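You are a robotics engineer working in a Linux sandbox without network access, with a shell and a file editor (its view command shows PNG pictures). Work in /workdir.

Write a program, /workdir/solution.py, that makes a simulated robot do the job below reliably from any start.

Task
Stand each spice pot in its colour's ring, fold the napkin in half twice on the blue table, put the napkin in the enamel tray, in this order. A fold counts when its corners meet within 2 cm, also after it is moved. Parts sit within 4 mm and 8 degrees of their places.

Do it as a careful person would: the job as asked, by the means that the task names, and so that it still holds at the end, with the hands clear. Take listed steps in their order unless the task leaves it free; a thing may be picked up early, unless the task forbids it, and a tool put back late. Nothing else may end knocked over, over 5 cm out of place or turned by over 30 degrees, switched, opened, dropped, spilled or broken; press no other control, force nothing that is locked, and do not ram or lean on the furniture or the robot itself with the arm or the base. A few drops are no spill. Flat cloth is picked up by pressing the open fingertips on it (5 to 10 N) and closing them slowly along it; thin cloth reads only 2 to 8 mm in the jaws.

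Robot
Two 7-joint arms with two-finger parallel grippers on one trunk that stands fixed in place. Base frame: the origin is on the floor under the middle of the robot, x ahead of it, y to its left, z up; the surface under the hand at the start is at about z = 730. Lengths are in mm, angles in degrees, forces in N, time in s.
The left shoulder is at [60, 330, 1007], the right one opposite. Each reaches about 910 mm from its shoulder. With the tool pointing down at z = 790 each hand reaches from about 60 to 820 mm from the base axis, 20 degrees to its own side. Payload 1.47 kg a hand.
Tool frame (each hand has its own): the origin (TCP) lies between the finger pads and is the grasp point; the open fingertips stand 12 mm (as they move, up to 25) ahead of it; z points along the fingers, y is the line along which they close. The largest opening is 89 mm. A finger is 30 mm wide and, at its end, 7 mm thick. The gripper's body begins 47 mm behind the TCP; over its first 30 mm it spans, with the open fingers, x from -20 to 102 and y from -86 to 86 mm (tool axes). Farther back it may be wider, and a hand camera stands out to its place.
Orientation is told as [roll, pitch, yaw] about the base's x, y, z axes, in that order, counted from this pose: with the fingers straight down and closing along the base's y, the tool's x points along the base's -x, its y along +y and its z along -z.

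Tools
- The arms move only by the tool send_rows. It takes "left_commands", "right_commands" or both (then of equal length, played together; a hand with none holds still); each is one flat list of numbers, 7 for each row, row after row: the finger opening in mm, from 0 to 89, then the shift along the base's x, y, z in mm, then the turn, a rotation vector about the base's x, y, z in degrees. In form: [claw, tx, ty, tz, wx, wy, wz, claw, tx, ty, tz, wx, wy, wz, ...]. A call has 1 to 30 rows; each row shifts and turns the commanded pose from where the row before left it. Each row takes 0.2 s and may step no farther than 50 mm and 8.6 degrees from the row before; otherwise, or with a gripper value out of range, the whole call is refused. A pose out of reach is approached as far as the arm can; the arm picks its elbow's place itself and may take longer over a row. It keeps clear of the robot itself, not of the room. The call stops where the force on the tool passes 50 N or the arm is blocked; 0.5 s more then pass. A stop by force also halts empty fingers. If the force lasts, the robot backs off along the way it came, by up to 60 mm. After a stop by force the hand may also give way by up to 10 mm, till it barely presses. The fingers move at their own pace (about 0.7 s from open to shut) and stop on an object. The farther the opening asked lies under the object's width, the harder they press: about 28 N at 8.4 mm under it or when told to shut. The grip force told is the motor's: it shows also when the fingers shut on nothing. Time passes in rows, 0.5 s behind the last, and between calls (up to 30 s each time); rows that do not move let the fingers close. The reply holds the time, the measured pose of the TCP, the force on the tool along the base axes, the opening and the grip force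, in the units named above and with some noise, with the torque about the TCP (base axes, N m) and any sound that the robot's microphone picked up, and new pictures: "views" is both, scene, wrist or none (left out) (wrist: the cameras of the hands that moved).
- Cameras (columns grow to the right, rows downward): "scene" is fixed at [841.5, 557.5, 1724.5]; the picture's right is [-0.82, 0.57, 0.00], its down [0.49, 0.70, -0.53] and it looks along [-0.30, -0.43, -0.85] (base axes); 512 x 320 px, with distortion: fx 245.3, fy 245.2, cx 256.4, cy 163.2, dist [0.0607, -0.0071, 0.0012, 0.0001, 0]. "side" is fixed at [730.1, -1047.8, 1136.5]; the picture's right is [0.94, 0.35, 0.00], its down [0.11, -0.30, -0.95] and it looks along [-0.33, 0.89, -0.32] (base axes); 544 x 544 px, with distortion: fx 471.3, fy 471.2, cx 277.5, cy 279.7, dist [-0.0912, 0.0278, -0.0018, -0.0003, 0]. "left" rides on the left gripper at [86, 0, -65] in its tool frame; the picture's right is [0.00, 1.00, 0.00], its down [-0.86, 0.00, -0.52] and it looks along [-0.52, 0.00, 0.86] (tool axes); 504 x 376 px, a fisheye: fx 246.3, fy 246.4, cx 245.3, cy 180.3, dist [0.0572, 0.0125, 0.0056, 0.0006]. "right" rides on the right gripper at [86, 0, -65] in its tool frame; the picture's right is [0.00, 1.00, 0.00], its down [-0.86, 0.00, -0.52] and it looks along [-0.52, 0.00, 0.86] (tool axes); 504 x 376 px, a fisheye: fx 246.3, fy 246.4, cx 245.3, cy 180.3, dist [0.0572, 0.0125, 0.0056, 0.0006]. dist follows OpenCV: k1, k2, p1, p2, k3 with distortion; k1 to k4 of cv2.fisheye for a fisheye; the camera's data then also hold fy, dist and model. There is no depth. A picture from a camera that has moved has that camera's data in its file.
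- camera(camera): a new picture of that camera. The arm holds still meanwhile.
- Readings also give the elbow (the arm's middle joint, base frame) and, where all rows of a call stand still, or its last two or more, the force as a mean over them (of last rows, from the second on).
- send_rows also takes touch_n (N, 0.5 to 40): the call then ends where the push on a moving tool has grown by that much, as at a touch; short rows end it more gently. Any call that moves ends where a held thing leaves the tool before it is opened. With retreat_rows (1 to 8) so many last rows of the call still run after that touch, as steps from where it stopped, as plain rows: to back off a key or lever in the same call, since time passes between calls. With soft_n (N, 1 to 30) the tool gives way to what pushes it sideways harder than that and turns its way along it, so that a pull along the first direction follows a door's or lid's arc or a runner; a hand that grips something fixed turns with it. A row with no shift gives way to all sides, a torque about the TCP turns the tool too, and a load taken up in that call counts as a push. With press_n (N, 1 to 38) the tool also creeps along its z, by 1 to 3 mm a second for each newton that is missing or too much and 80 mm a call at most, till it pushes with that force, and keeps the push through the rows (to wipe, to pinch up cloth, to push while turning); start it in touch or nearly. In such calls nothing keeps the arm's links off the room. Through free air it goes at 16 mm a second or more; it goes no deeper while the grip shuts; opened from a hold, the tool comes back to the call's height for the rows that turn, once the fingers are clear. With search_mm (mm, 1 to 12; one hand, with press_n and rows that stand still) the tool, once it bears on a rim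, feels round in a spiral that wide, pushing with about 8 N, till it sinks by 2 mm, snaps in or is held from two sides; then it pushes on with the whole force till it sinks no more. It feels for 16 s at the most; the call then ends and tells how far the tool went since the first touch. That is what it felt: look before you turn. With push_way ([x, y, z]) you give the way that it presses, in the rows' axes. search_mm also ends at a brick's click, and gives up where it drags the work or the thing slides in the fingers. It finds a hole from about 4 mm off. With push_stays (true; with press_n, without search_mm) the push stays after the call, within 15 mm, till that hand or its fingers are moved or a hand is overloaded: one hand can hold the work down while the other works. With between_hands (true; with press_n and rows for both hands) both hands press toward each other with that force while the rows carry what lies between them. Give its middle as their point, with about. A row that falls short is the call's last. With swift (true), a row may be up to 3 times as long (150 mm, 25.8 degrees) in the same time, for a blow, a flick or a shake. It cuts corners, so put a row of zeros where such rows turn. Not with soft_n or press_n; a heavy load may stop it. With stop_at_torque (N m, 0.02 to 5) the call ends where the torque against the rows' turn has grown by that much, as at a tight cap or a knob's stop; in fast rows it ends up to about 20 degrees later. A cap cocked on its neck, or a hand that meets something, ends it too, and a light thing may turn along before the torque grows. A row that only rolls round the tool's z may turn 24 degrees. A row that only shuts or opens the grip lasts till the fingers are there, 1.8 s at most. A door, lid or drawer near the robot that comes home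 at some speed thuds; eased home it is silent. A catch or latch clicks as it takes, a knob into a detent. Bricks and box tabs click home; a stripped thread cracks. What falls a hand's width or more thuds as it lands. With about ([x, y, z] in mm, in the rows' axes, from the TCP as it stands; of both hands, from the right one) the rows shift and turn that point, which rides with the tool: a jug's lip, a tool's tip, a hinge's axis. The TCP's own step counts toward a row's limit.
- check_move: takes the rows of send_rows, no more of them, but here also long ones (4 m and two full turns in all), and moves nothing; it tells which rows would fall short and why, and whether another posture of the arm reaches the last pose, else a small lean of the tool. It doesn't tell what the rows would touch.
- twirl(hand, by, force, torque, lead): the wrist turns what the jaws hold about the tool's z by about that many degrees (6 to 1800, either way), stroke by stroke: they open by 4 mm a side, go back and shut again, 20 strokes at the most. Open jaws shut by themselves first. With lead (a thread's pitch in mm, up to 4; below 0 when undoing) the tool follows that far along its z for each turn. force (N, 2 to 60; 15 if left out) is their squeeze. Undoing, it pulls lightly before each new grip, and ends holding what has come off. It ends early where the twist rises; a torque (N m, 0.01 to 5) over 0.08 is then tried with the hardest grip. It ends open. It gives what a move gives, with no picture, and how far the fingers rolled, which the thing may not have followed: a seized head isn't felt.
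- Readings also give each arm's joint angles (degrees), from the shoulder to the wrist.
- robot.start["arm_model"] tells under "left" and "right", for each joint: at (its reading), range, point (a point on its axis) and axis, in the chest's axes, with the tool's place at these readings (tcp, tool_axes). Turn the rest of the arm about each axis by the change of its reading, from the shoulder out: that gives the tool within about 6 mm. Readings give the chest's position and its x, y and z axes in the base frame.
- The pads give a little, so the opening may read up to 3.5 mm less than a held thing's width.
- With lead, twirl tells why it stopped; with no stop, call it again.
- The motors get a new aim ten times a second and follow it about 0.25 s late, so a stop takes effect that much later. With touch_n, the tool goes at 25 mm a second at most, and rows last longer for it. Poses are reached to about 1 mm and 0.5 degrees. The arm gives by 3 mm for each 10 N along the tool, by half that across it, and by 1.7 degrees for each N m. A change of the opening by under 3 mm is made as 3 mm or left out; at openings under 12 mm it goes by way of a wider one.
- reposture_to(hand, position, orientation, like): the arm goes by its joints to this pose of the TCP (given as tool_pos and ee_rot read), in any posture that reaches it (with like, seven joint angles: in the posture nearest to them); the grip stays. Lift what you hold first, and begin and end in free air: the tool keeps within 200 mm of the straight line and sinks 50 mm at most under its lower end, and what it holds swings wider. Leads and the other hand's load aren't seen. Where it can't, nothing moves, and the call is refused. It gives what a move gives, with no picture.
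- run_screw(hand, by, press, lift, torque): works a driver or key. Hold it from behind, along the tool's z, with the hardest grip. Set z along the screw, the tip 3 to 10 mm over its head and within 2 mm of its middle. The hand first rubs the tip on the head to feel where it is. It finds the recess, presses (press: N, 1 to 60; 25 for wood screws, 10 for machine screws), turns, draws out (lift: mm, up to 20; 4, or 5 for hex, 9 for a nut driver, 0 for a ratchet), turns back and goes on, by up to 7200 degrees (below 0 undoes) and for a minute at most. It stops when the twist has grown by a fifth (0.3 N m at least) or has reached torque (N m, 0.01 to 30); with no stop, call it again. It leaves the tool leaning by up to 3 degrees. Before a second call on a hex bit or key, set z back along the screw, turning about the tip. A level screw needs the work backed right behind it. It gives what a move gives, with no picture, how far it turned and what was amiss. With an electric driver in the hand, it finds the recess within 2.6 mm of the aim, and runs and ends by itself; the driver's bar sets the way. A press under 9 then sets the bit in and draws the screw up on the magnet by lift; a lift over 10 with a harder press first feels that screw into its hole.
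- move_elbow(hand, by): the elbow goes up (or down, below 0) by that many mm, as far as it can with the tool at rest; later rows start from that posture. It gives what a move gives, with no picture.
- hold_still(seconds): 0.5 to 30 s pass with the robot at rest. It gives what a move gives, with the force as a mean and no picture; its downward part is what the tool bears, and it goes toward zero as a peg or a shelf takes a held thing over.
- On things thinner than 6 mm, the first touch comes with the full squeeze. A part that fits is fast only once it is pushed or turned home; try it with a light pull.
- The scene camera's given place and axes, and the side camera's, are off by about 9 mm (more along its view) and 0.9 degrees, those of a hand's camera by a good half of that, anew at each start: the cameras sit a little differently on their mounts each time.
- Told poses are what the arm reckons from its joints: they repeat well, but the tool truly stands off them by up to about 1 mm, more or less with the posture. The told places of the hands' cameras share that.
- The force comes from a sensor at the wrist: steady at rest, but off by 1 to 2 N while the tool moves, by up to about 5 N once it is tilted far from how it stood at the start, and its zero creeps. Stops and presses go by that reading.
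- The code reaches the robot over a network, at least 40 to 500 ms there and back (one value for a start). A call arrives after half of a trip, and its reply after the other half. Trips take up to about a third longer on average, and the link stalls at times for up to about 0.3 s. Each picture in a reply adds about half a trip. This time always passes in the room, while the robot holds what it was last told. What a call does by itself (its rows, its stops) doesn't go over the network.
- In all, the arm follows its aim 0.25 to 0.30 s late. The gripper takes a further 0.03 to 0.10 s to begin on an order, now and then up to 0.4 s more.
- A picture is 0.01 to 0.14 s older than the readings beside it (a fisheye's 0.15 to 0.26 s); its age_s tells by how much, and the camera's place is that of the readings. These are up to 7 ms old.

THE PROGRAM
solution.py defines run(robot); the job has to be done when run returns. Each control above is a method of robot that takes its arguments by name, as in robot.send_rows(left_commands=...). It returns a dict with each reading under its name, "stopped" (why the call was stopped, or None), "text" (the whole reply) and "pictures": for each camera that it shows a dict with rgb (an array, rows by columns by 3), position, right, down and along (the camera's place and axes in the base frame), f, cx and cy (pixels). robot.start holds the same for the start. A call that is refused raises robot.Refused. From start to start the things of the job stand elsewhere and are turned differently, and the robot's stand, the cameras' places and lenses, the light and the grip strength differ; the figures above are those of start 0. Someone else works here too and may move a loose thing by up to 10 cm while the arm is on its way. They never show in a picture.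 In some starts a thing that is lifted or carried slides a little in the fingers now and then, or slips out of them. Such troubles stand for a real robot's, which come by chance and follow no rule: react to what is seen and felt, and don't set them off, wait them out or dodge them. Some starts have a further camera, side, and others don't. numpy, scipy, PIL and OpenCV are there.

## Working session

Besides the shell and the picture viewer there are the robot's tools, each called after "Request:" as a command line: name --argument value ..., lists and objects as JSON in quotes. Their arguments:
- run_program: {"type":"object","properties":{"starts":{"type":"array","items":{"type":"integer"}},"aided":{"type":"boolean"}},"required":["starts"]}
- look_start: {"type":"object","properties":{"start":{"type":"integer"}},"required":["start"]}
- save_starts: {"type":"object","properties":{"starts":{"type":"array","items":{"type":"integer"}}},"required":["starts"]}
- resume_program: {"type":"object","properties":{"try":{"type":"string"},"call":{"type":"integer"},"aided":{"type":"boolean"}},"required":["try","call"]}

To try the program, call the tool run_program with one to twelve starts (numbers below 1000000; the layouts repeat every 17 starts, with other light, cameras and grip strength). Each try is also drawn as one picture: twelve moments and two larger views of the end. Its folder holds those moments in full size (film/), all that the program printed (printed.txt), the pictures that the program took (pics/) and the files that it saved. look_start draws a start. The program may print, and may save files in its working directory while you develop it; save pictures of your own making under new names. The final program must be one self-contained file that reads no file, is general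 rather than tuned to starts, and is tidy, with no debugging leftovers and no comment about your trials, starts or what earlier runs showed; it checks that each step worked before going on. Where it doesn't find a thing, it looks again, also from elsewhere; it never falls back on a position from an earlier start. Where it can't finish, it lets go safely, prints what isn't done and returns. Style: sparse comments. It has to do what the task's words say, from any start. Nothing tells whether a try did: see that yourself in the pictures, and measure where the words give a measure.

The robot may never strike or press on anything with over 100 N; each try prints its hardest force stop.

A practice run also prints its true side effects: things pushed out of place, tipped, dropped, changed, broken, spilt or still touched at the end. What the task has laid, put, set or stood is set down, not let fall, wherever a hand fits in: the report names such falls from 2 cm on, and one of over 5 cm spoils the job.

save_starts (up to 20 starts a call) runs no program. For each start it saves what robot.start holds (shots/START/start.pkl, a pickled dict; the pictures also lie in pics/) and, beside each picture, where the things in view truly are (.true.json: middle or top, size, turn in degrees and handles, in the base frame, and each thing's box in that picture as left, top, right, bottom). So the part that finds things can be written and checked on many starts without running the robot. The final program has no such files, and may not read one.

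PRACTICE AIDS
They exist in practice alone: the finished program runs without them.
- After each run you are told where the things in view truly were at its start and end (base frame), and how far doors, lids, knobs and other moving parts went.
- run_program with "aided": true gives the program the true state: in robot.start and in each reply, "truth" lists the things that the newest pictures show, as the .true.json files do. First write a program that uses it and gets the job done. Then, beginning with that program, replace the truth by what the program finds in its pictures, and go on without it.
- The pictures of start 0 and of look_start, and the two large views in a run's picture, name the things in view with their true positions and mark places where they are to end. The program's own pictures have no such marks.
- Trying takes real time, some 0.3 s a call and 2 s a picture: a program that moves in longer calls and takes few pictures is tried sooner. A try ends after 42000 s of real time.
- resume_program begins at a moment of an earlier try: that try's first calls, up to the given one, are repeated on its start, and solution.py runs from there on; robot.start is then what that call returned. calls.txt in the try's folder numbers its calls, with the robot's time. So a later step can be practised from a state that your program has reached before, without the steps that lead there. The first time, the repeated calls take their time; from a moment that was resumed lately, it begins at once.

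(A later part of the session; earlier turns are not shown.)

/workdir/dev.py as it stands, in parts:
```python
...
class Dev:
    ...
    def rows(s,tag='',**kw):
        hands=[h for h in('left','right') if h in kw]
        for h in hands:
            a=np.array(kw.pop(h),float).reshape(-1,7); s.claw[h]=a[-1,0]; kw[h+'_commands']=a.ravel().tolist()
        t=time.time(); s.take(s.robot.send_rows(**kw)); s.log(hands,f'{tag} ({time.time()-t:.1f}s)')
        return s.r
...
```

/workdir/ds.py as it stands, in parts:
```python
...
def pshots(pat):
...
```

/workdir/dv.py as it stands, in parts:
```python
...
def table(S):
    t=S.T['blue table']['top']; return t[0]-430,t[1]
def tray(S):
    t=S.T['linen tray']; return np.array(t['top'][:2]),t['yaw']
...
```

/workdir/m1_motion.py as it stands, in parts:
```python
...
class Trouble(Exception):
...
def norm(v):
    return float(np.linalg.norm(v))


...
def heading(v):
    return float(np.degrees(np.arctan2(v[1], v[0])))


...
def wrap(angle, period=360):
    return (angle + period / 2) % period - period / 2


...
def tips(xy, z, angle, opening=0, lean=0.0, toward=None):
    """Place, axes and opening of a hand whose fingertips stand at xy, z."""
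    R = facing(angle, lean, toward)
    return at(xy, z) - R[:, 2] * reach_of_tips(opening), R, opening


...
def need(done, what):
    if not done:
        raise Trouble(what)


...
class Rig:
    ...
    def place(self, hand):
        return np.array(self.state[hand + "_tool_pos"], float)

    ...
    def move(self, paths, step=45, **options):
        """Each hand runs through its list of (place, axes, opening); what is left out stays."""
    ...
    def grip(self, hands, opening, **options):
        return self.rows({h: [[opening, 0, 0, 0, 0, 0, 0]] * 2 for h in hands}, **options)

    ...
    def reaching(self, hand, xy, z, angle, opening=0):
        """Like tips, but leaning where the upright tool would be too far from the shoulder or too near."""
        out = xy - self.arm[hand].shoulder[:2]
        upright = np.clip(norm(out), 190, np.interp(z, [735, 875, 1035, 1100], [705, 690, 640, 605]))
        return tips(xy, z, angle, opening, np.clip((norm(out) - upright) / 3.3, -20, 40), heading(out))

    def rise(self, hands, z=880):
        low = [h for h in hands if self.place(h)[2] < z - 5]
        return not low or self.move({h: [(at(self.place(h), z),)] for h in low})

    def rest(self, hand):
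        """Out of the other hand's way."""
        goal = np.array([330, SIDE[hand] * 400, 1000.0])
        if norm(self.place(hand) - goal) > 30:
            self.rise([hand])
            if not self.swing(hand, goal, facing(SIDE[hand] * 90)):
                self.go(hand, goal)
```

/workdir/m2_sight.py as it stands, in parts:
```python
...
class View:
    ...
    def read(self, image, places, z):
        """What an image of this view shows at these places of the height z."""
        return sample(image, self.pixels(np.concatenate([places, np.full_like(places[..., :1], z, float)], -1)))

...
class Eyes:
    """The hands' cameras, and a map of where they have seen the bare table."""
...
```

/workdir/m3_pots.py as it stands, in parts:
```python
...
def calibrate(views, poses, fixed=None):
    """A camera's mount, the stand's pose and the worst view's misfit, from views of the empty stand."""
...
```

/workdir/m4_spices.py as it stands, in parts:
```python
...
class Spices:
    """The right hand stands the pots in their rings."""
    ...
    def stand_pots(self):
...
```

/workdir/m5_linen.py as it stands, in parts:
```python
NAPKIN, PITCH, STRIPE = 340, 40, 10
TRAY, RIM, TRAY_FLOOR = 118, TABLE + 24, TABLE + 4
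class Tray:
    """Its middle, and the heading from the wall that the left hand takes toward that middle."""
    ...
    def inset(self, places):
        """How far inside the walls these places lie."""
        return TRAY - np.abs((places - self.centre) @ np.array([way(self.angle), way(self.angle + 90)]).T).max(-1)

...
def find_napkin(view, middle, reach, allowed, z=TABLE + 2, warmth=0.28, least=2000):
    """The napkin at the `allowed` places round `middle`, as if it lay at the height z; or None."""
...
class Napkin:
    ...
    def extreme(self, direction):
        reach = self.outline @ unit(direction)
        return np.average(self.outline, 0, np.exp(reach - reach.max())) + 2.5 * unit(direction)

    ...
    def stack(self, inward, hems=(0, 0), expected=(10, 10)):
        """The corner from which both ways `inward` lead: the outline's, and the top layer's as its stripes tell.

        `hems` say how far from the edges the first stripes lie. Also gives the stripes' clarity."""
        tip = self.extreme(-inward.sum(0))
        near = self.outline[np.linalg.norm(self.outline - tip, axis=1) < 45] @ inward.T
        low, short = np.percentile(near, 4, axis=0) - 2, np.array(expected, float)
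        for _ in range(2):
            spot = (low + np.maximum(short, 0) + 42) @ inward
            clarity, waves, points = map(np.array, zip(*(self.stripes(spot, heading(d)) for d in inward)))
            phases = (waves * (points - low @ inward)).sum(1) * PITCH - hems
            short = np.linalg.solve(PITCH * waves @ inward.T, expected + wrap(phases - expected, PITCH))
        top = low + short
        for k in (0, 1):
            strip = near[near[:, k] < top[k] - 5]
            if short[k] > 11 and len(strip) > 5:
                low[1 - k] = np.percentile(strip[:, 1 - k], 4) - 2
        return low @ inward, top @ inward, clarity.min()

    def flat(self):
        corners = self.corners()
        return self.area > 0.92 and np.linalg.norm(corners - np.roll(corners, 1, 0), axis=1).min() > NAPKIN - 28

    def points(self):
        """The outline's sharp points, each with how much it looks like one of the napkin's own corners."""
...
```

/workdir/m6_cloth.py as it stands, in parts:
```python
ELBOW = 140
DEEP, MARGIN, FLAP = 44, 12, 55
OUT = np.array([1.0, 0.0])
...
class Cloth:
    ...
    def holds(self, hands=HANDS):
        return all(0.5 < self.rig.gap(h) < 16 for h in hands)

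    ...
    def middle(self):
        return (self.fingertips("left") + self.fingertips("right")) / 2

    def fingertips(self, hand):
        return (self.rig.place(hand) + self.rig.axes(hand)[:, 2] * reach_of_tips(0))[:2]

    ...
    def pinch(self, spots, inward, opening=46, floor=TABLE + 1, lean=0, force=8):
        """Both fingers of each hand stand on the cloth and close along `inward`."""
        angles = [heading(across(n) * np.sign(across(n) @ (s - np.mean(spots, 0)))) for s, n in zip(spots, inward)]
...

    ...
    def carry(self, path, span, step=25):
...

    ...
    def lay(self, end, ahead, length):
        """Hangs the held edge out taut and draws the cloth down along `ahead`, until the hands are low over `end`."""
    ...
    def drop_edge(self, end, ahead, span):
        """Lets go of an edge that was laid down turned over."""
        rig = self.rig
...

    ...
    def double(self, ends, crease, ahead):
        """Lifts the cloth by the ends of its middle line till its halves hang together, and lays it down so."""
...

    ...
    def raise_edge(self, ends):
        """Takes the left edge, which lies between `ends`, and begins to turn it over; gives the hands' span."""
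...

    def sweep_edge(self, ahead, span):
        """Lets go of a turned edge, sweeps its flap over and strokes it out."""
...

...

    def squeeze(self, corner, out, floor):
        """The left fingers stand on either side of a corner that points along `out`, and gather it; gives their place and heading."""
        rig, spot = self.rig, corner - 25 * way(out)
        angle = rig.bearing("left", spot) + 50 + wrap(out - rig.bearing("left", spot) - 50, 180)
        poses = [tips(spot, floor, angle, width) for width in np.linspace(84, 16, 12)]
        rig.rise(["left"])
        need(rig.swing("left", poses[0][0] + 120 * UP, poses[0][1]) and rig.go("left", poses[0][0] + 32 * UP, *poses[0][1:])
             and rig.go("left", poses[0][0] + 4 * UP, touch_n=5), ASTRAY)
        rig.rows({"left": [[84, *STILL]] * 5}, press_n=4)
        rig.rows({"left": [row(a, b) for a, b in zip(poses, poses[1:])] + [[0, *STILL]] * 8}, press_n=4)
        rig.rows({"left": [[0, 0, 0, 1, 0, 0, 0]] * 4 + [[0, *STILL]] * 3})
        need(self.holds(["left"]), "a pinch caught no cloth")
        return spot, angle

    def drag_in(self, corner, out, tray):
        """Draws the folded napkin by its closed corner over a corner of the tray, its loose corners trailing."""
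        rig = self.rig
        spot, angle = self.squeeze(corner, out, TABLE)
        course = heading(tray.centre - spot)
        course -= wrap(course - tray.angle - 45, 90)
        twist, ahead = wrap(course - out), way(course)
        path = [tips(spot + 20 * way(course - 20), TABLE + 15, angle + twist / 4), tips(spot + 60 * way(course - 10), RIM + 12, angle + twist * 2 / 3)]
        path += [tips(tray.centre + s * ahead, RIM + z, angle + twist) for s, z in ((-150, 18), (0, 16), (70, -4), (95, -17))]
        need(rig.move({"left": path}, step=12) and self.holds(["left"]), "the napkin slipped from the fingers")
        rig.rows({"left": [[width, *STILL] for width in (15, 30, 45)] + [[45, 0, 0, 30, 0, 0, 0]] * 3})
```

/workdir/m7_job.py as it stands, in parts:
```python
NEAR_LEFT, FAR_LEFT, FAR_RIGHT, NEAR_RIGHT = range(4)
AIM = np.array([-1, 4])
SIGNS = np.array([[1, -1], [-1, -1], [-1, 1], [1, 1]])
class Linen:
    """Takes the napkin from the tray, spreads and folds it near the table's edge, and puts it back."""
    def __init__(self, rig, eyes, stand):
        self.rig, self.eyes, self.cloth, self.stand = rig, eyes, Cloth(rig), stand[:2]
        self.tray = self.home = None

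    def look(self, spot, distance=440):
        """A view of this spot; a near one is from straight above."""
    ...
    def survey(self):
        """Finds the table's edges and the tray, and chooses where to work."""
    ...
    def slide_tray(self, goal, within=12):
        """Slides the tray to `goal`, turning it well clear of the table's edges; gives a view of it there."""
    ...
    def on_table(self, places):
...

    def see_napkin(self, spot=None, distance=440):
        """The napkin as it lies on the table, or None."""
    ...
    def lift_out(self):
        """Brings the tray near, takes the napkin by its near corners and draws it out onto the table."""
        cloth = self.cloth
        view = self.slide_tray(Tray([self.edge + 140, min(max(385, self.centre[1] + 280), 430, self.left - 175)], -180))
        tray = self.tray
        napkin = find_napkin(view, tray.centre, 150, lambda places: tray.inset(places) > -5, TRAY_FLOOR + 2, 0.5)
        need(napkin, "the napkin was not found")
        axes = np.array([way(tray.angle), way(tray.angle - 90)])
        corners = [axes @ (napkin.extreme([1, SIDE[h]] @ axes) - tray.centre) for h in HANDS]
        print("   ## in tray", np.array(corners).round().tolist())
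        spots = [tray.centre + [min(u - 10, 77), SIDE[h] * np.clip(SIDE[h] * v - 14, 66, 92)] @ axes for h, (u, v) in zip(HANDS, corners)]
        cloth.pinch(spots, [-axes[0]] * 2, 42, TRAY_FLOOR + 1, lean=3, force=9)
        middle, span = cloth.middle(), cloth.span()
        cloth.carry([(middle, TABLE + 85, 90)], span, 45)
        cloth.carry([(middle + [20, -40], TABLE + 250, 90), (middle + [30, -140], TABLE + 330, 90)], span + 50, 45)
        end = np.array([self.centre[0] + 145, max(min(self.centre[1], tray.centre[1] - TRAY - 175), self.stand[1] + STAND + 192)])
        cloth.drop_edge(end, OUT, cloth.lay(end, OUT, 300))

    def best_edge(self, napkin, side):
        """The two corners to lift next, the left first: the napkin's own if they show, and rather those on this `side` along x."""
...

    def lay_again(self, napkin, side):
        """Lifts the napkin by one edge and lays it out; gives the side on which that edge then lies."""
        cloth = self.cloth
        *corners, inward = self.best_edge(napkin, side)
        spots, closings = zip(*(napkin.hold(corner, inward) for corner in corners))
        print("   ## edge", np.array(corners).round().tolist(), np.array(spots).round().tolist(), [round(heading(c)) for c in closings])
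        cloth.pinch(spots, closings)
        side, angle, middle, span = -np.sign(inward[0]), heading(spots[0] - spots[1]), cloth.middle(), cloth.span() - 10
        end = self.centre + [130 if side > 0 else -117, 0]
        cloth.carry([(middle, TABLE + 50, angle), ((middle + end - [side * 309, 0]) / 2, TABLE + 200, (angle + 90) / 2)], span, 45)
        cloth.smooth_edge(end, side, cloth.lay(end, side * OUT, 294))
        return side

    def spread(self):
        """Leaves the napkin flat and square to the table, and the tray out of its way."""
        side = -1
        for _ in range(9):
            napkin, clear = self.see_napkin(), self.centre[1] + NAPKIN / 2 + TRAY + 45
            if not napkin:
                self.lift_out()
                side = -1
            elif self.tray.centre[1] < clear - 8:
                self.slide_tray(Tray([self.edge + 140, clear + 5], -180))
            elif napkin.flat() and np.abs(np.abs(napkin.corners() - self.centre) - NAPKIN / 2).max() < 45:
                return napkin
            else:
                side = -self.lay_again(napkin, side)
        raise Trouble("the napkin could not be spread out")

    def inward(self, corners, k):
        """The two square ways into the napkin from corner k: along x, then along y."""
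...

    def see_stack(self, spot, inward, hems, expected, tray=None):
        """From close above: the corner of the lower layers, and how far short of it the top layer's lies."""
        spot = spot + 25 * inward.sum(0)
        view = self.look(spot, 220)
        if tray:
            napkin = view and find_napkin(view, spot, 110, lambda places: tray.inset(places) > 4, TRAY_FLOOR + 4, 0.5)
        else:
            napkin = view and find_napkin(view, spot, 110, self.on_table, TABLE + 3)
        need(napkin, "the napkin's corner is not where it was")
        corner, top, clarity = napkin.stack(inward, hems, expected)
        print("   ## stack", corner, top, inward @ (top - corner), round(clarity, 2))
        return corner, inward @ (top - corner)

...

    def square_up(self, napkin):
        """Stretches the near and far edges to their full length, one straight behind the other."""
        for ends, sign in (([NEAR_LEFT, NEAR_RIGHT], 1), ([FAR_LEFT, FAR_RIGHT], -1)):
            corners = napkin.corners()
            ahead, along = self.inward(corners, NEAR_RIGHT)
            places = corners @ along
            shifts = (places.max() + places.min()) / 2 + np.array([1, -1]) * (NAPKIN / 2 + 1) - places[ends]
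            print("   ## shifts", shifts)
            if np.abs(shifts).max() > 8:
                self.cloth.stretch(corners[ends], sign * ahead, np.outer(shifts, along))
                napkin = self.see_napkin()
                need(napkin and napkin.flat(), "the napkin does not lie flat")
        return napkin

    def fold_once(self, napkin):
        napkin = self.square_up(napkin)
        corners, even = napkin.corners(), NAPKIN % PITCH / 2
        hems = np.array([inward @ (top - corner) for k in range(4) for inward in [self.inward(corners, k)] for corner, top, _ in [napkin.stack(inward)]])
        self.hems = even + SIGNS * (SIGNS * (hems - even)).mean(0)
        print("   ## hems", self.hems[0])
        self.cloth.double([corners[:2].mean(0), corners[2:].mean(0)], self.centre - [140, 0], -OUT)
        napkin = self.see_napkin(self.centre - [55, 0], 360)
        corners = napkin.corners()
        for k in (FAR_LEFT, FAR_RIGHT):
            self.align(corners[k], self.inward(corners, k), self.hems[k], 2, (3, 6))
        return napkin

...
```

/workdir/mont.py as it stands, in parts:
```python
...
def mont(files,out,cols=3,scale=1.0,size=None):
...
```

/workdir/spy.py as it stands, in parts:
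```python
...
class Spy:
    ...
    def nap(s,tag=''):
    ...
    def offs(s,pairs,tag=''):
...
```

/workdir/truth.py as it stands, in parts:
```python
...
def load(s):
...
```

View /workdir/v/w.png

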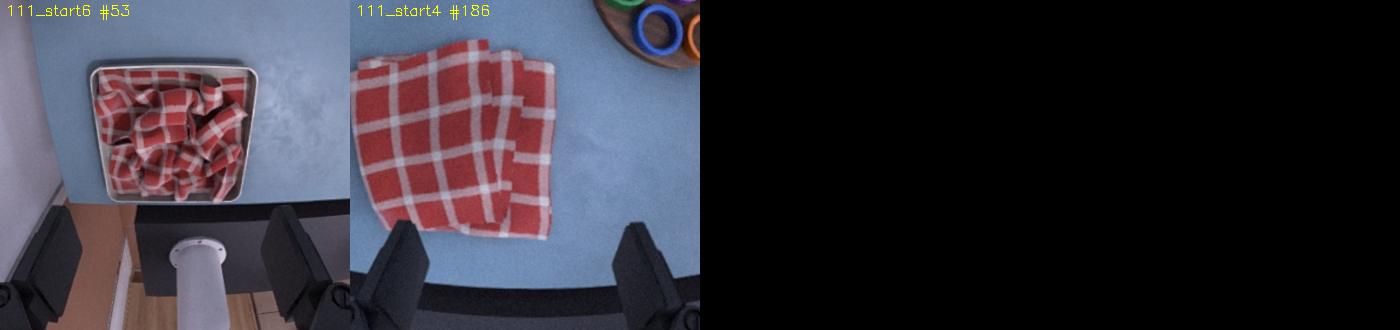

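```bash
cd /workdir && cat ds.py | head -30; python3 - <<'E'
import glob,re,pickle,numpy as np
for r in sorted(glob.glob('runs/0[89]*')+glob.glob('runs/1*')):
    try: t=open(r+'/log.txt').read()
    except: continue
    i=t.find('## in tray')
    if i<0: continue
    L=[l for l in t[i:].split('\n') if 'press_n' in l][:2]
    if len(L)<2: continue
    n=int(L[0].split()[0]); m=re.findall(r'\|[lr] \[([^\]]*)\].*?gap([0-9.]+)',L[1])
    T=None
    for f in sorted(glob.glob(r+'/shot*.pkl'))[10:30]:
        d=pickle.load(open(f,'rb'))
        if d['n']>n: break
        T=d['truth']
    if not T: continue
    C=np.array(T['napkin']['own_corners']); c=np.array(T['linen tray']['top'])
    print(r[5:],[( (C[k]-np.array(p.split(),float))[:2].astype(int).tolist(),g) for k,(p,g) in zip((1,2),m)],(C[1:3]-c)[:,:2].astype(int).tolist(),t.count('## edge'))
E
```

```text
from spy import *
import pickle
from mont import mont
def shots(pat='runs/076*'):
    for r in sorted(glob.glob(pat)):
        out=[]
        for f in sorted(glob.glob(r+'/shot*.pkl')):
            d=pickle.load(open(f,'rb'))
            for h,p in d['pics'].items():
                if h in HANDS: out.append((h,p,d['truth']))
        yield r.split('/')[-1],out
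POTN=['salt','pepper','chilli','turmeric','coriander','cumin','ginger','cloves']
import re
def mounts(name):
    L=[np.array(m.split(),float) for m in re.findall(r'## cal \d+ \[([^\]]*)\]',open(f'runs/{name}/log.txt').read())]
    return {'right':L[-2],'left':L[-1]}
def pshots(pat):
    for r in sorted(glob.glob(pat)):
        name=r.split('/')[-1]; M=mounts(name); log=open(r+'/log.txt').read().split('\n'); gaps={}; tcp={}; cur={'left':88.,'right':88.}; P={}
        for l in log:
            m=re.match(r'(\d+) ',l)
            if not m: continue
            for h,p,gp in re.findall(r'\|([lr]) \[([^\]]*)\].*?gap([\d.]+)',l): h={'l':'left','r':'right'}[h]; cur[h]=float(gp); P[h]=np.array(p.split(),float)
            gaps[int(m[1])]=dict(cur); tcp[int(m[1])]=dict(P)
        for f in sorted(glob.glob(r+'/shot*.pkl')):
            d=pickle.load(open(f,'rb'))
            for h,p in d['pics'].items():
                if h in HANDS: yield name,d['n'],h,(lambda p=p,h=h,n=d['n'],M=M,gaps=gaps:View(p,M[h],gaps[n][h])),gaps[d['n']][h],tcp[d['n']].get(h),d['truth']
CN=dict(zip(POTN,['white','black','red','yellow','green','blue','orange','purple']))
085_start15 [([-41, 19], '6.1'), ([-39, 1], '8.4')] [[-116, 113], [-114, -88]] 1
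085_start4 [([-39, 19], '7.6'), ([-38, -2], '2.0')] [[-114, 113], [-114, -84]] 1
085_start9 [([-38, 19], '1.5'), ([-37, -4], '5.3')] [[-115, 112], [-114, -87]] 3
093_start15 [([-39, 20], '3.0'), ([-39, 2], '1.1')] [[-116, 112], [-114, -89]] 0
093_start2 [([-41, 20], '2.4'), ([-39, -20], '11.6')] [[-115, 113], [-115, -87]] 1
093_start4 [([-40, 18], '2.0'), ([-37, -5], '2.0')] [[-115, 112], [-114, -87]] 1
093_start9 [([-38, 20], '2.0'), ([-36, -4], '2.9')] [[-116, 111], [-114, -87]] 1
099_start2 [([-40, 21], '7.2'), ([-38, -20], '2.0')] [[-114, 113], [-114, -87]] 1
099_start4 [([-40, 20], '8.4'), ([-38, -3], '2.5')] [[-115, 112], [-114, -86]] 1
099_start6 [([-40, 19], '5.7'), ([-38, -5], '1.9')] [[-114, 113], [-114, -84]] 1
099_start9 [([-39, 20], '7.9'), ([-37, -3], '7.3')] [[-115, 112], [-114, -86]] 3
103_start12 [([-40, 21], '7.2'), ([-40, -4], '2.0')] [[-115, 112], [-114, -85]] 1
103_start2 [([-39, 21], '8.4'), ([-39, -19], '3.2')] [[-114, 113], [-114, -87]] 1
103_start4 [([-38, 18], '2.0'), ([-38, -4], '2.0')] [[-114, 113], [-114, -86]] 2
103_start6 [([-38, 20], '1.9'), ([-36, -7], '7.2')] [[-115, 112], [-114, -86]] 1
111_start11 [([-40, 19], '2.0'), ([-38, 0], '2.0')] [[-115, 113], [-115, -87]] 1
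111_start2 [([-41, 19], '5.6'), ([-39, -20], '2.8')] [[-115, 113], [-115, -87]] 1
111_start4 [([-40, 18], '2.5'), ([-38, -3], '2.0')] [[-115, 112], [-114, -86]] 1
111_start5 [([-40, 19], '0.0'), ([-37, -4], '3.5')] [[-114, 113], [-115, -86]] 0
111_start6 [([-39, 20], '0.0'), ([-36, -3], '6.8')] [[-115, 113], [-114, -84]] 0
111_start8 [([-38, 19], '2.1'), ([-36, -3], '2.4')] [[-114, 113], [-114, -87]] 1
```

```bash
cd /workdir && cat > t21.py <<'E'
from ds import *
import sys
for r in sorted(glob.glob(sys.argv[1])):
    t=open(r+'/log.txt').read(); ns={int(m[2]):(m[1],m[3]) for m in re.finditer(r'## lag ([^\n]*)\n +## ltrue #(\d+) ([^\n]*)',t)}
    if not ns: continue
    for name,n,h,mk,gap,tcp,T in pshots(r):
        if n not in ns: continue
        v=mk(); x=v.told@np.array([0,-0.857,-0.515]); a=heading(x); inward=np.array([-way(a),way(a+90)]); tip=tcp[:2]
        tr=Tray(T['linen tray']['top'][:2],T['linen tray']['yaw'])
        b=find_napkin(v,tip-55*inward[1],70,lambda p:((tip-p)@inward[1]>10),least=300)
        c=find_napkin(v,tip+[30,110]@inward,90,lambda p:((p-tip)@inward[1]>10)&((p-tip)@inward[0]<50)&(tr.inset(p)<-3),TABLE+7,least=500)
        if not(b and c): print(name,n,bool(b),bool(c)); continue
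        corner=b.extreme(-inward.sum(0)); Lb=(c.extreme(inward[1]-inward[0])-corner)@inward[1]
        print(name,n,ns[n][0],'Lb',round(Lb),'est',round(2*Lb-340),c.whole,ns[n][1][:36])
E
python3 t21.py 'runs/103*';python3 t21.py 'runs/111*'
```

```text
103_start12 137 [ 523.6 -132.2] [ 3.5 52.1] [ -7.3 -12.7] Lb 151 est -38 False {0: [2, 52, 25], 1: [-5, 51, 40], 2:
103_start4 179 [444.  -68.6] [ 7.8 44.1] [ 9.8 -6.9] Lb 167 est -6 False {0: [-3, 45, 15], 1: [1, 44, 47], 2:
103_start6 137 [ 441.1 -128.5] [ 8.8 47.1] [-1.4  5.8] Lb 177 est 15 False {0: [1, 48, 13], 1: [-5, 47, 25], 2:
111_start11 157 [14.4 43.7] [11.1  0.7] Lb 165 est -10 False {0: [18, 44, 34], 1: [7, 43, 43], 2:
111_start11 159 [ 4.1 42.8] [0.9 1.3] Lb 162 est -15 False {0: [7, 43, 34], 1: [-4, 42, 43], 2:
111_start2 165 [ 4.7 57.1] [-0.2 18.7] Lb 176 est 12 False {0: [-3, 58, 25], 1: [-5, 57, 27], 2
111_start2 167 [ 2.6 42.8] [-5.1  3.6] Lb 174 est 8 False {0: [-6, 43, 25], 1: [-7, 43, 27], 2
111_start4 171 [ 8.4 56.5] [-4.   6.2] Lb 195 est 50 False {0: [2, 57, 11], 1: [0, 57, 14], 2: 
111_start8 150 [-1.8 52.3] [-7.3  4.9] Lb 166 est -8 False {0: [-12, 53, 11], 1: [-19, 52, 36],
111_start8 152 [-1.  52.4] [-4.2  2.9] Lb 166 est -8 False {0: [-12, 53, 11], 1: [-18, 52, 36],
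```

```bash
cd /workdir && sed -i 's/Lb=(c.extreme(inward\[1\]-inward\[0\])-corner)@inward\[1\]/Lb=((c.outline-corner)@inward[1]).max()/; s/tip+\[30,110\]@inward,90/tip+[30,100]@inward,110/;s/inward\[0\]<50/inward[0]<70/' t21.py; (python3 t21.py 'runs/103*';python3 t21.py 'runs/111*') | sed 's/.*\] \(\[.*\] Lb.* est [-0-9]*\).*/\1/'; python3 - <<'E'
import pickle,glob,cv2
from mont import mont
ims=[]
for r,n in (('103_start12',137),('111_start4',171),('111_start8',152)):
    for f in glob.glob(f'/workdir/runs/{r}/shot*.pkl'):
        d=pickle.load(open(f,'rb'))
        if d['n']==n: ims.append(d['pics']['left']['rgb'][100:])
mont(ims,'v/w.png',3)
E
```

```text
[ -7.3 -12.7] Lb 171 est 2
[ 9.8 -6.9] Lb 183 est 25
[-1.4  5.8] Lb 179 est 17
[11.1  0.7] Lb 180 est 21
[0.9 1.3] Lb 174 est 9
[-0.2 18.7] Lb 185 est 29
[-5.1  3.6] Lb 181 est 23
[-4.   6.2] Lb 201 est 63
[-7.3  4.9] Lb 183 est 25
[-4.2  2.9] Lb 182 est 23
```

View /workdir/v/w.png

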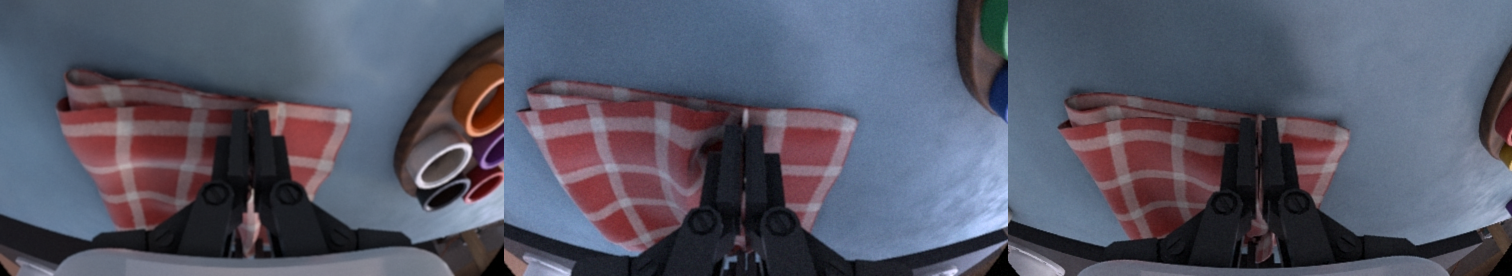

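```bash
cd /workdir && python3 - <<'E'
s=open('m6_cloth.py').read()
i=s.index('    def jog'); j=s.index('    def squeeze')
open('jog.bak','w').write(s[i:j])
s=s[:i]+'''    def turn_back(self, spots, angle):
        """Opens the second fold again."""
        left = way(angle + 90)
        self.pinch(spots, [left] * 2)
        start = self.middle()
        self.carry([(start + s * left, TABLE + z, angle) for s, z in ((5, 35), (50, 100), (140, 125), (225, 85), (270, 25), (275, 10))], self.span())
        self.rig.grip(HANDS, 50)

    def lay_alone(self, hand, middle):
        """One hand lays what it holds across the table."""
        rig = self.rig
        rig.move({hand: [rig.reaching(hand, middle + [0, SIDE[hand] * y], TABLE + z, SIDE[hand] * 90)
                         for y, z in ((-130, 340), (-60, 280), (130, 40), (150, 8))]}, step=35)

'''+s[j:]
i=s.index('    def drag_in')
s=s[:i]+'''    def drag_in(self, corner, out, tray):
        """Draws the folded napkin by its closed corner over a corner of the tray, its loose corners trailing."""
        rig, outside = self.rig, tray.inset(corner) < 0
        spot, angle = self.squeeze(corner, out, TABLE if outside else TRAY_FLOOR)
        course = COURSE - wrap(COURSE - tray.angle - 45, 90)
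        twist, ahead = wrap(course - out), way(course)
        path = [tips(spot + 20 * way(course - twist * -0.25), TABLE + 15, angle + twist / 4),
                tips(spot + 60 * way(course - twist * -0.12), RIM + 12, angle + twist * 2 / 3)] * int(outside)
        path += [tips(tray.centre + s * ahead, RIM + z, angle + twist) for s, z in ((-150, 18), (0, 16), (70, -4), (95, -17))
                 if s > min((spot - tray.centre) @ ahead, 90)]
        need(rig.move({"left": path}, step=12) and self.holds(["left"]), "the napkin slipped from the fingers")
        rig.rows({"left": [[width, *STILL] for width in (15, 30, 45)] + [[45, 0, 0, 30, 0, 0, 0]] * 3})
'''.replace("course - twist * -0.25","course + twist / 4").replace("course - twist * -0.12","course + twist / 8")
s=s.replace("ELBOW = 140","ELBOW, COURSE = 140, 56")
open('m6_cloth.py','w').write(s)

s=open('m7_job.py').read()
s=s.replace("AIM = np.array([-1, 4])","AIM = np.array([4, 0])")
s=s.replace("        self.tray = self.home = None\n","        self.tray = self.home = None\n        self.done, self.side = 0, -1\n")
s=s.replace("min(u - 10, 77)","min(u - 31, 77)")
s=s.replace("        cloth.drop_edge(end, OUT, cloth.lay(end, OUT, 300))\n","        cloth.drop_edge(end, OUT, cloth.lay(end, OUT, 300))\n        self.side = -1\n")
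s=s.replace('''    def lay_again(self, napkin, side):
        """Lifts the napkin by one edge and lays it out; gives the side on which that edge then lies."""''','''    def lay_again(self, napkin):
        """Lifts the napkin by one edge and lays it out."""''').replace("self.best_edge(napkin, side)","self.best_edge(napkin, self.side)")
s=s.replace("294))\n        return side\n","294))\n        self.side = -side\n")
s=s.replace("        side = -1\n        for _ in range(9):","        for _ in range(9):").replace("                self.lift_out()\n                side = -1\n","                self.lift_out()\n").replace("side = -self.lay_again(napkin, side)","self.lay_again(napkin)")
i=s.index('    def see_stack'); j=s.index('    def square_up')
s=s[:i]+'''    def shortfall(self, napkin, k, hems, expected=(3, 3)):
        """How far the top layer's corner lies inside corner k of the outline."""
        inward = self.inward(napkin.corners(), k)
        corner, top = napkin.stack(inward, hems, expected)
        return inward @ (top - corner)

    def see_lag(self, hand, inward):
        """While the turned edge is held low: how far short of the corner ahead this hand's end would fall; or None."""
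        view, tip = self.eyes.view(hand), self.cloth.fingertips(hand)
        below = find_napkin(view, tip - 55 * inward[1], 70, lambda p: self.on_table(p) & ((tip - p) @ inward[1] > 10), least=300)
        above = find_napkin(view, tip + [-30, 110] @ inward, 110, lambda p: self.on_table(p) & ((p - tip) @ inward[1] > 10), TABLE + 7)
        if not (below and above):
            return None
        corner = below.extreme(-inward.sum(0))
        stripes = [above.stripes(tip + [8, 25] @ inward, heading(d), 10)[2] for d in inward]
        by_crease = [inward[0] @ (tip - corner) - 8, 2 * ((above.outline - corner) @ inward[1]).max() - NAPKIN - 17]
        short = by_crease + wrap(((stripes - corner) * inward).sum(1) - self.hems[NEAR_LEFT] - by_crease, PITCH)
        print("   ## lag", hand, inward @ (tip - corner), short, round(by_crease[1]))
        return short

'''+s[j:]
i=s.index('    def fold_once')
s=s[:i]+'''    def fold_once(self):
        napkin = self.square_up(self.spread())
        corners, even = napkin.corners(), NAPKIN % PITCH / 2
        hems = np.array([self.shortfall(napkin, k, (0, 0), (even, even)) for k in range(4)])
        self.hems = even + SIGNS * (SIGNS * (hems - even)).mean(0)
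        self.cloth.double([corners[:2].mean(0), corners[2:].mean(0)], self.centre - [140, 0], -OUT)
        self.side = 1

    def see_half(self):
        napkin = self.see_napkin(self.centre - [55, 0], 360)
        need(napkin, "the napkin was not found")
        misses = [norm(self.shortfall(napkin, k, self.hems[k], (3, 8))) for k in (FAR_LEFT, FAR_RIGHT)]
        print("   ## half", napkin.sides(), [self.shortfall(napkin, k, self.hems[k], (3, 8)) for k in (FAR_LEFT, FAR_RIGHT)])
        return napkin if np.abs(napkin.sides() - [168, 338] * 2).max() < 20 and max(misses) < 22 else None

    def quartered(self, napkin, k):
        """Whether the napkin is folded twice with its corners together at the outline's corner k."""
        hems = self.hems[NEAR_LEFT, ::1 if k == FAR_RIGHT else -1]
        print("   ## quarter", napkin.sides(), self.shortfall(napkin, k, hems), self.shortfall(napkin, (k + 1) % 4, hems))
        return np.abs(napkin.sides() - 168).max() < 20 and norm(self.shortfall(napkin, k, hems)) < 17

    def fold_again(self):
        cloth, napkin = self.cloth, self.see_half()
        if not napkin:
            self.done = 0
            raise Trouble("the first fold's corners do not meet")
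        corners = napkin.corners()
        ways = [self.inward(corners, k) for k in (FAR_RIGHT, NEAR_RIGHT)]
        back, left = ways[0]
        span = cloth.raise_edge(corners[FAR_LEFT] + np.outer([0, 166], back))
        spots, path = corners[FAR_RIGHT] + np.outer([MARGIN, MARGIN + span], back) + FLAP * left, []
        for _ in range(5):
            arc = cloth.arc(spots.mean(0), heading(spots[0] - spots[1]))
            cloth.carry(path + arc, span)
            far, near = (AIM if lag is None else lag for lag in map(self.see_lag, HANDS, ways))
            misses = np.array([far, [far[0], np.clip(near[1], far[1] - 30, far[1] + 30)]]) - AIM
            if (np.abs(misses) < [[4.5, 4.5], [4.5, 7]]).all():
                break
            spots, path = spots - 0.85 * misses @ ways[0], arc[3::-1]
        cloth.sweep_edge(-left, span)
        napkin = self.see_napkin(spots.mean(0) + 30 * left, 260)
        need(napkin, "the napkin was not found")
        if not self.quartered(napkin, FAR_RIGHT):
            cloth.turn_back(spots - 10 * left, heading(-back))
            raise Trouble("the second fold's corners do not meet")
        self.tip = napkin.corners()[NEAR_LEFT]

    def see_tip(self):
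        """Notes where the folded napkin's closed corner is; gives the way it points."""
        view = self.look(self.tip, 400)
        napkin = view and find_napkin(view, self.tip, 270, lambda p: self.on_table(p) | (self.tray.inset(p) > -4), TABLE + 4, 0.5)
        need(napkin, "the napkin was not found")
        corners = napkin.corners()
        k = np.linalg.norm(corners - self.tip, axis=1).argmin()
        self.tip = corners[k]
        return heading(corners[k] - corners[k - 2])

    def put_in(self):
        if self.tray.inset(self.tip) < 65 and (self.tip - self.tray.centre) @ way(COURSE) < 0:
            self.slide_tray(Tray(self.tip + 275 * way(COURSE), COURSE - 225))
        out = self.see_tip()
        try:
            self.cloth.drag_in(self.tip, out, self.tray)
        finally:
            if self.rig.place("left")[2] < RIM + 50:
                self.tip = self.cloth.fingertips("left") + 15 * way(COURSE)

    def set_down(self):
        """Leaves the hands empty and clear; a napkin that still hangs from one is laid on the table first."""
        rig = self.rig
        holders = [h for h in HANDS if self.cloth.holds([h]) and rig.place(h)[2] > TABLE + 130][:1]
        for hand in sorted(HANDS, key=lambda h: h in holders):
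            if hand in holders:
                rig.rest(HANDS[hand == "left"])
                self.cloth.lay_alone(hand, self.centre)
            elif self.cloth.holds([hand]):
                rig.go(hand, at(rig.place(hand), min(rig.place(hand)[2], TABLE + 40)), touch_n=3)
            rig.grip([hand], max(rig.claw[hand], 35))
            rig.rise([hand])

    def check(self, view):
        napkin = find_napkin(view, self.tray.centre, 200, lambda places: self.tray.inset(places) > -60, TRAY_FLOOR + 4, 0.5)
        need(napkin and self.tray.inset(napkin.outline).min() > -5, "the napkin does not lie within the tray")
        need(self.quartered(napkin, NEAR_RIGHT), "the napkin's corners have drifted apart in the tray")

    def fold_and_put_away(self):
        self.survey()
        steps, troubles = [self.fold_once, self.fold_again, self.put_in], []
        try:
            while self.done < len(steps):
                need(len(troubles) < 12, f"the napkin is not folded in the tray: {troubles[-1:]}")
                try:
                    steps[self.done]()
                    self.done += 1
                except Trouble as trouble:
                    print("   ## TROUBLE", trouble)
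                    troubles.append(str(trouble))
                    self.set_down()
            self.check(self.look(self.tray.centre, 260))
        finally:
            if self.home:
                self.slide_tray(None)
'''
open('m7_job.py','w').write(s)

s=open('m5_linen.py').read()
s=s.replace("the first stripes lie. Also gives the stripes' clarity.","the first stripes lie.").replace("clarity, waves, points = map","_, waves, points = map").replace("top @ inward, clarity.min()","top @ inward")
s=s.replace('''    def flat(self):
        corners = self.corners()
        return self.area > 0.92 and np.linalg.norm(corners - np.roll(corners, 1, 0), axis=1).min() > NAPKIN - 28''','''    def sides(self):
        """Left, far, right, near."""
        corners = self.corners()
        return np.linalg.norm(corners - np.roll(corners, -1, 0), axis=1)

    def flat(self):
        return self.area > 0.92 and self.sides().min() > NAPKIN - 28''')
open('m5_linen.py','w').write(s)
E
cat > cloth_driver.py <<'E'
import sys,os,traceback; sys.path.insert(0,'/workdir')
from spy import *
def watch(S,L):
    P=[(0,3),(1,3),(2,3)]
    def after(name,pairs):
        f=getattr(L,name)
        def g(*a,**k):
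            r=f(*a,**k); S.offs(pairs,name); return r
        setattr(L,name,g)
    see=L.see_napkin
    def sn(*a,**k):
        r=see(*a,**k); S.nap(); return r
    L.see_napkin=sn
    after('spread',[(1,0),(2,3)]); after('square_up',[(1,0),(2,3)]); after('see_half',[(1,0),(2,3)]); after('quartered',P)
def run(robot):
    S=Spy(robot); g=Rig(S); e=Eyes(g); sp=Spices(g,e); n=int(os.getcwd().split('start')[-1])
    try:
        sp.stand_pots() if n>=1000 else sp.calibrate()
        L=Linen(g,e,sp.stand); watch(S,L)
        L.fold_and_put_away(); S.offs([(0,3),(1,3),(2,3)],'home')
    except Exception: print('   ## Error',traceback.format_exc())
E
cp cloth_driver.py solution.py; python3 -c "import spy"; python3 -c "print([(n,n%17) for n in range(1003,1020)])"
```

```text
[(1003, 0), (1004, 1), (1005, 2), (1006, 3), (1007, 4), (1008, 5), (1009, 6), (1010, 7), (1011, 8), (1012, 9), (1013, 10), (1014, 11), (1015, 12), (1016, 13), (1017, 14), (1018, 15), (1019, 16)]
```

Request:
run_program --starts '[1003,1010,1012,1013]' --aided true

```text
start 1003: the program ran to its end; ended at 1072 s after 611 calls; force stops 0; side effects: none; picture: runs/112_start1003/film.png
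truly, at the start (base frame, mm): spice stand middle [447.0, -171.0, 743.0], turned -123.0 degrees; salt pot middle [770.0, -473.0, 758.0], turned 158.0 degrees; pepper pot middle [609.0, -325.0, 758.0], turned -73.0 degrees; chilli pot middle [518.0, -535.0, 758.0], turned -17.0 degrees; turmeric pot middle [613.0, -380.0, 758.0], turned -84.0 degrees; coriander pot middle [519.0, -387.0, 758.0], turned -47.0 degrees; cumin pot middle [634.0, -497.0, 758.0], turned -143.0 degrees; ginger pot middle [623.0, -446.0, 758.0], turned 89.0 degrees; cloves pot middle [365.0, -483.0, 758.0], turned 134.0 degrees; napkin middle [670.0, 318.0, 749.0], its own corners [[560.0, 372.0, 735.0], [618.0, 172.0, 735.0], [775.0, 237.0, 735.0], [717.0, 450.0, 735.0]], 39% lying open; blue table top [640.0, -5.0, 730.0], turned -90.0 degrees; linen tray top [673.0, 318.0, 734.0], turned -67.0 degrees; folded teal t-shirt middle [778.0, -312.0, 761.0], turned -89.0 degrees; folded teal t-shirt middle [789.0, -319.0, 740.0], turned -91.0 degrees; yellow t-shirt middle [730.0, 3.0, 763.0], its own corners (two of the hem, then the upper outer ends) [[677.0, -76.0, 732.0], [657.0, 99.0, 735.0], [725.0, 70.0, 731.0], [733.0, -19.0, 731.0]], the middle of its top edge [747.0, 67.0, 732.0], 18% lying open; enamel tray middle [673.0, 318.0, 742.0], turned -67.0 degrees
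truly, at the end (base frame, mm): spice stand middle [447.0, -171.0, 743.0], turned -122.0 degrees; salt pot middle [419.0, -217.0, 770.0], turned 137.0 degrees; pepper pot middle [465.0, -221.0, 770.0], turned 22.0 degrees; chilli pot middle [497.0, -189.0, 770.0], turned 79.0 degrees; turmeric pot middle [492.0, -141.0, 770.0], turned -136.0 degrees; coriander pot middle [453.0, -116.0, 770.0], turned -46.0 degrees; cumin pot middle [407.0, -132.0, 770.0], turned -36.0 degrees; ginger pot middle [393.0, -178.0, 770.0], turned -132.0 degrees; cloves pot middle [447.0, -171.0, 770.0], turned -177.0 degrees; napkin middle [666.0, 318.0, 739.0], its own corners [[767.0, 295.0, 743.0], [771.0, 291.0, 735.0], [777.0, 275.0, 735.0], [777.0, 275.0, 736.0]], 28% lying open; blue table top [640.0, -5.0, 730.0], turned -90.0 degrees; linen tray top [671.0, 317.0, 734.0], turned -67.0 degrees; enamel tray middle [671.0, 317.0, 742.0], turned -67.0 degrees; inner sleeve middle [470.0, -715.0, 767.0], turned 0.0 degrees; yellow t-shirt middle [730.0, 3.0, 763.0], its own corners (two of the hem, then the upper outer ends) [[677.0, -76.0, 732.0], [657.0, 100.0, 734.0], [725.0, 70.0, 731.0], [733.0, -19.0, 731.0]], the middle of its top edge [747.0, 67.0, 732.0], 18% lying open

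start 1010: the program ran to its end; ended at 648 s after 362 calls; force stops 0; side effects: none; picture: runs/112_start1010/film.png
truly, at the start (base frame, mm): spice stand middle [459.0, -118.0, 743.0], turned -97.0 degrees; salt pot middle [438.0, -324.0, 758.0], turned 22.0 degrees; pepper pot middle [553.0, -307.0, 758.0], turned 10.0 degrees; chilli pot middle [723.0, -448.0, 758.0], turned 121.0 degrees; turmeric pot middle [671.0, -358.0, 758.0], turned -178.0 degrees; coriander pot middle [652.0, -162.0, 758.0], turned 10.0 degrees; cumin pot middle [539.0, -538.0, 758.0], turned -17.0 degrees; ginger pot middle [630.0, -477.0, 758.0], turned -89.0 degrees; cloves pot middle [334.0, -482.0, 758.0], turned 154.0 degrees; napkin middle [679.0, 401.0, 749.0], its own corners [[594.0, 489.0, 735.0], [580.0, 281.0, 735.0], [749.0, 288.0, 735.0], [768.0, 509.0, 735.0]], 39% lying open; blue table top [690.0, 45.0, 730.0], turned -90.0 degrees; linen tray top [682.0, 400.0, 734.0], turned -87.0 degrees; folded teal t-shirt middle [828.0, -262.0, 761.0], turned -89.0 degrees; folded teal t-shirt middle [839.0, -269.0, 740.0], turned -91.0 degrees
truly, at the end (base frame, mm): spice stand middle [459.0, -119.0, 743.0], turned -97.0 degrees; salt pot middle [454.0, -173.0, 770.0], turned 13.0 degrees; pepper pot middle [497.0, -158.0, 770.0], turned 53.0 degrees; chilli pot middle [513.0, -114.0, 770.0], turned -133.0 degrees; turmeric pot middle [488.0, -73.0, 770.0], turned 152.0 degrees; coriander pot middle [441.0, -67.0, 770.0], turned 13.0 degrees; cumin pot middle [407.0, -101.0, 770.0], turned 78.0 degrees; ginger pot middle [413.0, -147.0, 770.0], turned -132.0 degrees; cloves pot middle [458.0, -120.0, 770.0], turned -149.0 degrees; napkin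 middle [675.0, 393.0, 739.0], its own corners [[761.0, 313.0, 736.0], [754.0, 303.0, 736.0], [742.0, 308.0, 737.0], [746.0, 309.0, 735.0]], 25% lying open; blue table top [690.0, 45.0, 730.0], turned -90.0 degrees; linen tray top [682.0, 399.0, 734.0], turned -87.0 degrees; enamel tray middle [682.0, 399.0, 742.0], turned -87.0 degrees; inner sleeve middle [520.0, -665.0, 767.0], turned 0.0 degrees; yellow t-shirt middle [780.0, 53.0, 763.0], its own corners (two of the hem, then the upper outer ends) [[727.0, -26.0, 732.0], [707.0, 149.0, 735.0], [775.0, 120.0, 731.0], [783.0, 31.0, 731.0]], the middle of its top edge [797.0, 117.0, 732.0], 18% lying open

start 1012: the program ran to its end; ended at 728 s after 367 calls; force stops 0; side effects: none; picture: runs/112_start1012/film.png
truly, at the start (base frame, mm): spice stand middle [365.0, -83.0, 743.0], turned -75.0 degrees; salt pot middle [629.0, -449.0, 758.0], turned 20.0 degrees; pepper pot middle [495.0, -322.0, 758.0], turned -151.0 degrees; chilli pot middle [564.0, -317.0, 758.0], turned -179.0 degrees; turmeric pot middle [564.0, -450.0, 758.0], turned -147.0 degrees; coriander pot middle [709.0, -468.0, 758.0], turned 117.0 degrees; cumin pot middle [386.0, -358.0, 758.0], turned 105.0 degrees; ginger pot middle [588.0, -542.0, 758.0], turned -155.0 degrees; cloves pot middle [785.0, -541.0, 758.0], turned -26.0 degrees; napkin middle [664.0, 390.0, 749.0], its own corners [[614.0, 502.0, 735.0], [529.0, 312.0, 735.0], [691.0, 260.0, 735.0], [785.0, 460.0, 735.0]], 39% lying open; blue table top [640.0, 45.0, 730.0], turned -90.0 degrees; linen tray top [666.0, 388.0, 734.0], turned -107.0 degrees; yellow t-shirt middle [730.0, 53.0, 763.0], its own corners (two of the hem, then the upper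 outer ends) [[677.0, -26.0, 732.0], [657.0, 149.0, 735.0], [725.0, 120.0, 731.0], [733.0, 31.0, 731.0]], the middle of its top edge [747.0, 117.0, 732.0], 18% lying open; enamel tray middle [666.0, 388.0, 742.0], turned -107.0 degrees; folded teal t-shirt middle [778.0, -262.0, 761.0], turned -89.0 degrees
truly, at the end (base frame, mm): spice stand middle [363.0, -118.0, 743.0], turned -77.0 degrees; salt pot middle [375.0, -170.0, 770.0], turned 45.0 degrees; pepper pot middle [411.0, -141.0, 770.0], turned -87.0 degrees; chilli pot middle [411.0, -94.0, 770.0], turned -64.0 degrees; turmeric pot middle [376.0, -65.0, 770.0], turned -147.0 degrees; coriander pot middle [330.0, -75.0, 770.0], turned 167.0 degrees; cumin pot middle [309.0, -117.0, 770.0], turned -159.0 degrees; ginger pot middle [329.0, -160.0, 770.0], turned -156.0 degrees; cloves pot middle [362.0, -117.0, 770.0], turned 28.0 degrees; napkin middle [658.0, 391.0, 740.0], its own corners [[725.0, 310.0, 747.0], [696.0, 315.0, 738.0], [716.0, 291.0, 743.0], [713.0, 274.0, 735.0]], 28% lying open; blue table top [640.0, 45.0, 730.0], turned -90.0 degrees; linen tray top [665.0, 388.0, 734.0], turned -108.0 degrees; enamel tray middle [665.0, 388.0, 742.0], turned -108.0 degrees; inner sleeve middle [470.0, -665.0, 767.0], turned 0.0 degrees; yellow t-shirt middle [730.0, 53.0, 763.0], its own corners (two of the hem, then the upper outer ends) [[677.0, -26.0, 732.0], [657.0, 150.0, 735.0], [725.0, 120.0, 731.0], [733.0, 31.0, 731.0]], the middle of its top edge [747.0, 117.0, 732.0], 18% lying open

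start 1013: the program ran to its end; ended at 1207 s after 588 calls; force stops 0; side effects: none; picture: runs/112_start1013/film.png
truly, at the start (base frame, mm): spice stand middle [487.0, -155.0, 743.0], turned 67.0 degrees; salt pot middle [493.0, -525.0, 758.0], turned -35.0 degrees; pepper pot middle [563.0, -297.0, 758.0], turned -160.0 degrees; chilli pot middle [433.0, -417.0, 758.0], turned 91.0 degrees; turmeric pot middle [613.0, -416.0, 758.0], turned 52.0 degrees; coriander pot middle [672.0, -536.0, 758.0], turned 140.0 degrees; cumin pot middle [825.0, -444.0, 758.0], turned -40.0 degrees; ginger pot middle [737.0, -421.0, 758.0], turned 19.0 degrees; cloves pot middle [504.0, -387.0, 758.0], turned -124.0 degrees; napkin middle [450.0, 314.0, 749.0], its own corners [[403.0, 427.0, 735.0], [314.0, 239.0, 735.0], [474.0, 184.0, 735.0], [573.0, 381.0, 735.0]], 39% lying open; blue table top [640.0, 45.0, 730.0], turned -90.0 degrees; linen tray top [452.0, 312.0, 734.0], turned -109.0 degrees; enamel tray middle [452.0, 312.0, 742.0], turned -109.0 degrees; inner sleeve middle [470.0, -665.0, 767.0], turned 0.0 degrees; yellow t-shirt middle [730.0, 53.0, 763.0], its own corners (two of the hem, then the upper outer ends) [[677.0, -26.0, 732.0], [657.0, 149.0, 735.0], [725.0, 120.0, 731.0], [733.0, 31.0, 731.0]], the middle of its top edge [747.0, 117.0, 732.0], 18% lying open; flame spreader middle [455.0, -760.0, 743.0], turned 0.0 degrees
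truly, at the end (base frame, mm): spice stand middle [487.0, -155.0, 743.0], turned 67.0 degrees; salt pot middle [510.0, -106.0, 770.0], turned -33.0 degrees; pepper pot middle [462.0, -108.0, 770.0], turned -135.0 degrees; chilli pot middle [433.0, -146.0, 770.0], turned -176.0 degrees; turmeric pot middle [447.0, -191.0, 770.0], turned 12.0 degrees; coriander pot middle [489.0, -209.0, 770.0], turned 160.0 degrees; cumin pot middle [531.0, -188.0, 770.0], turned 22.0 degrees; ginger pot middle [539.0, -141.0, 770.0], turned 132.0 degrees; cloves pot middle [486.0, -156.0, 770.0], turned -95.0 degrees; napkin middle [451.0, 318.0, 742.0], its own corners [[497.0, 213.0, 742.0], [495.0, 214.0, 737.0], [499.0, 210.0, 736.0], [502.0, 221.0, 735.0]], 25% lying open; blue table top [640.0, 45.0, 730.0], turned -90.0 degrees; linen tray top [452.0, 312.0, 734.0], turned -109.0 degrees; enamel tray middle [452.0, 312.0, 742.0], turned -109.0 degrees; inner sleeve middle [470.0, -665.0, 767.0], turned 0.0 degrees; yellow t-shirt middle [730.0, 53.0, 763.0], its own corners (two of the hem, then the upper outer ends) [[677.0, -26.0, 732.0], [657.0, 149.0, 735.0], [725.0, 120.0, 731.0], [733.0, 31.0, 731.0]], the middle of its top edge [747.0, 117.0, 732.0], 18% lying open
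```

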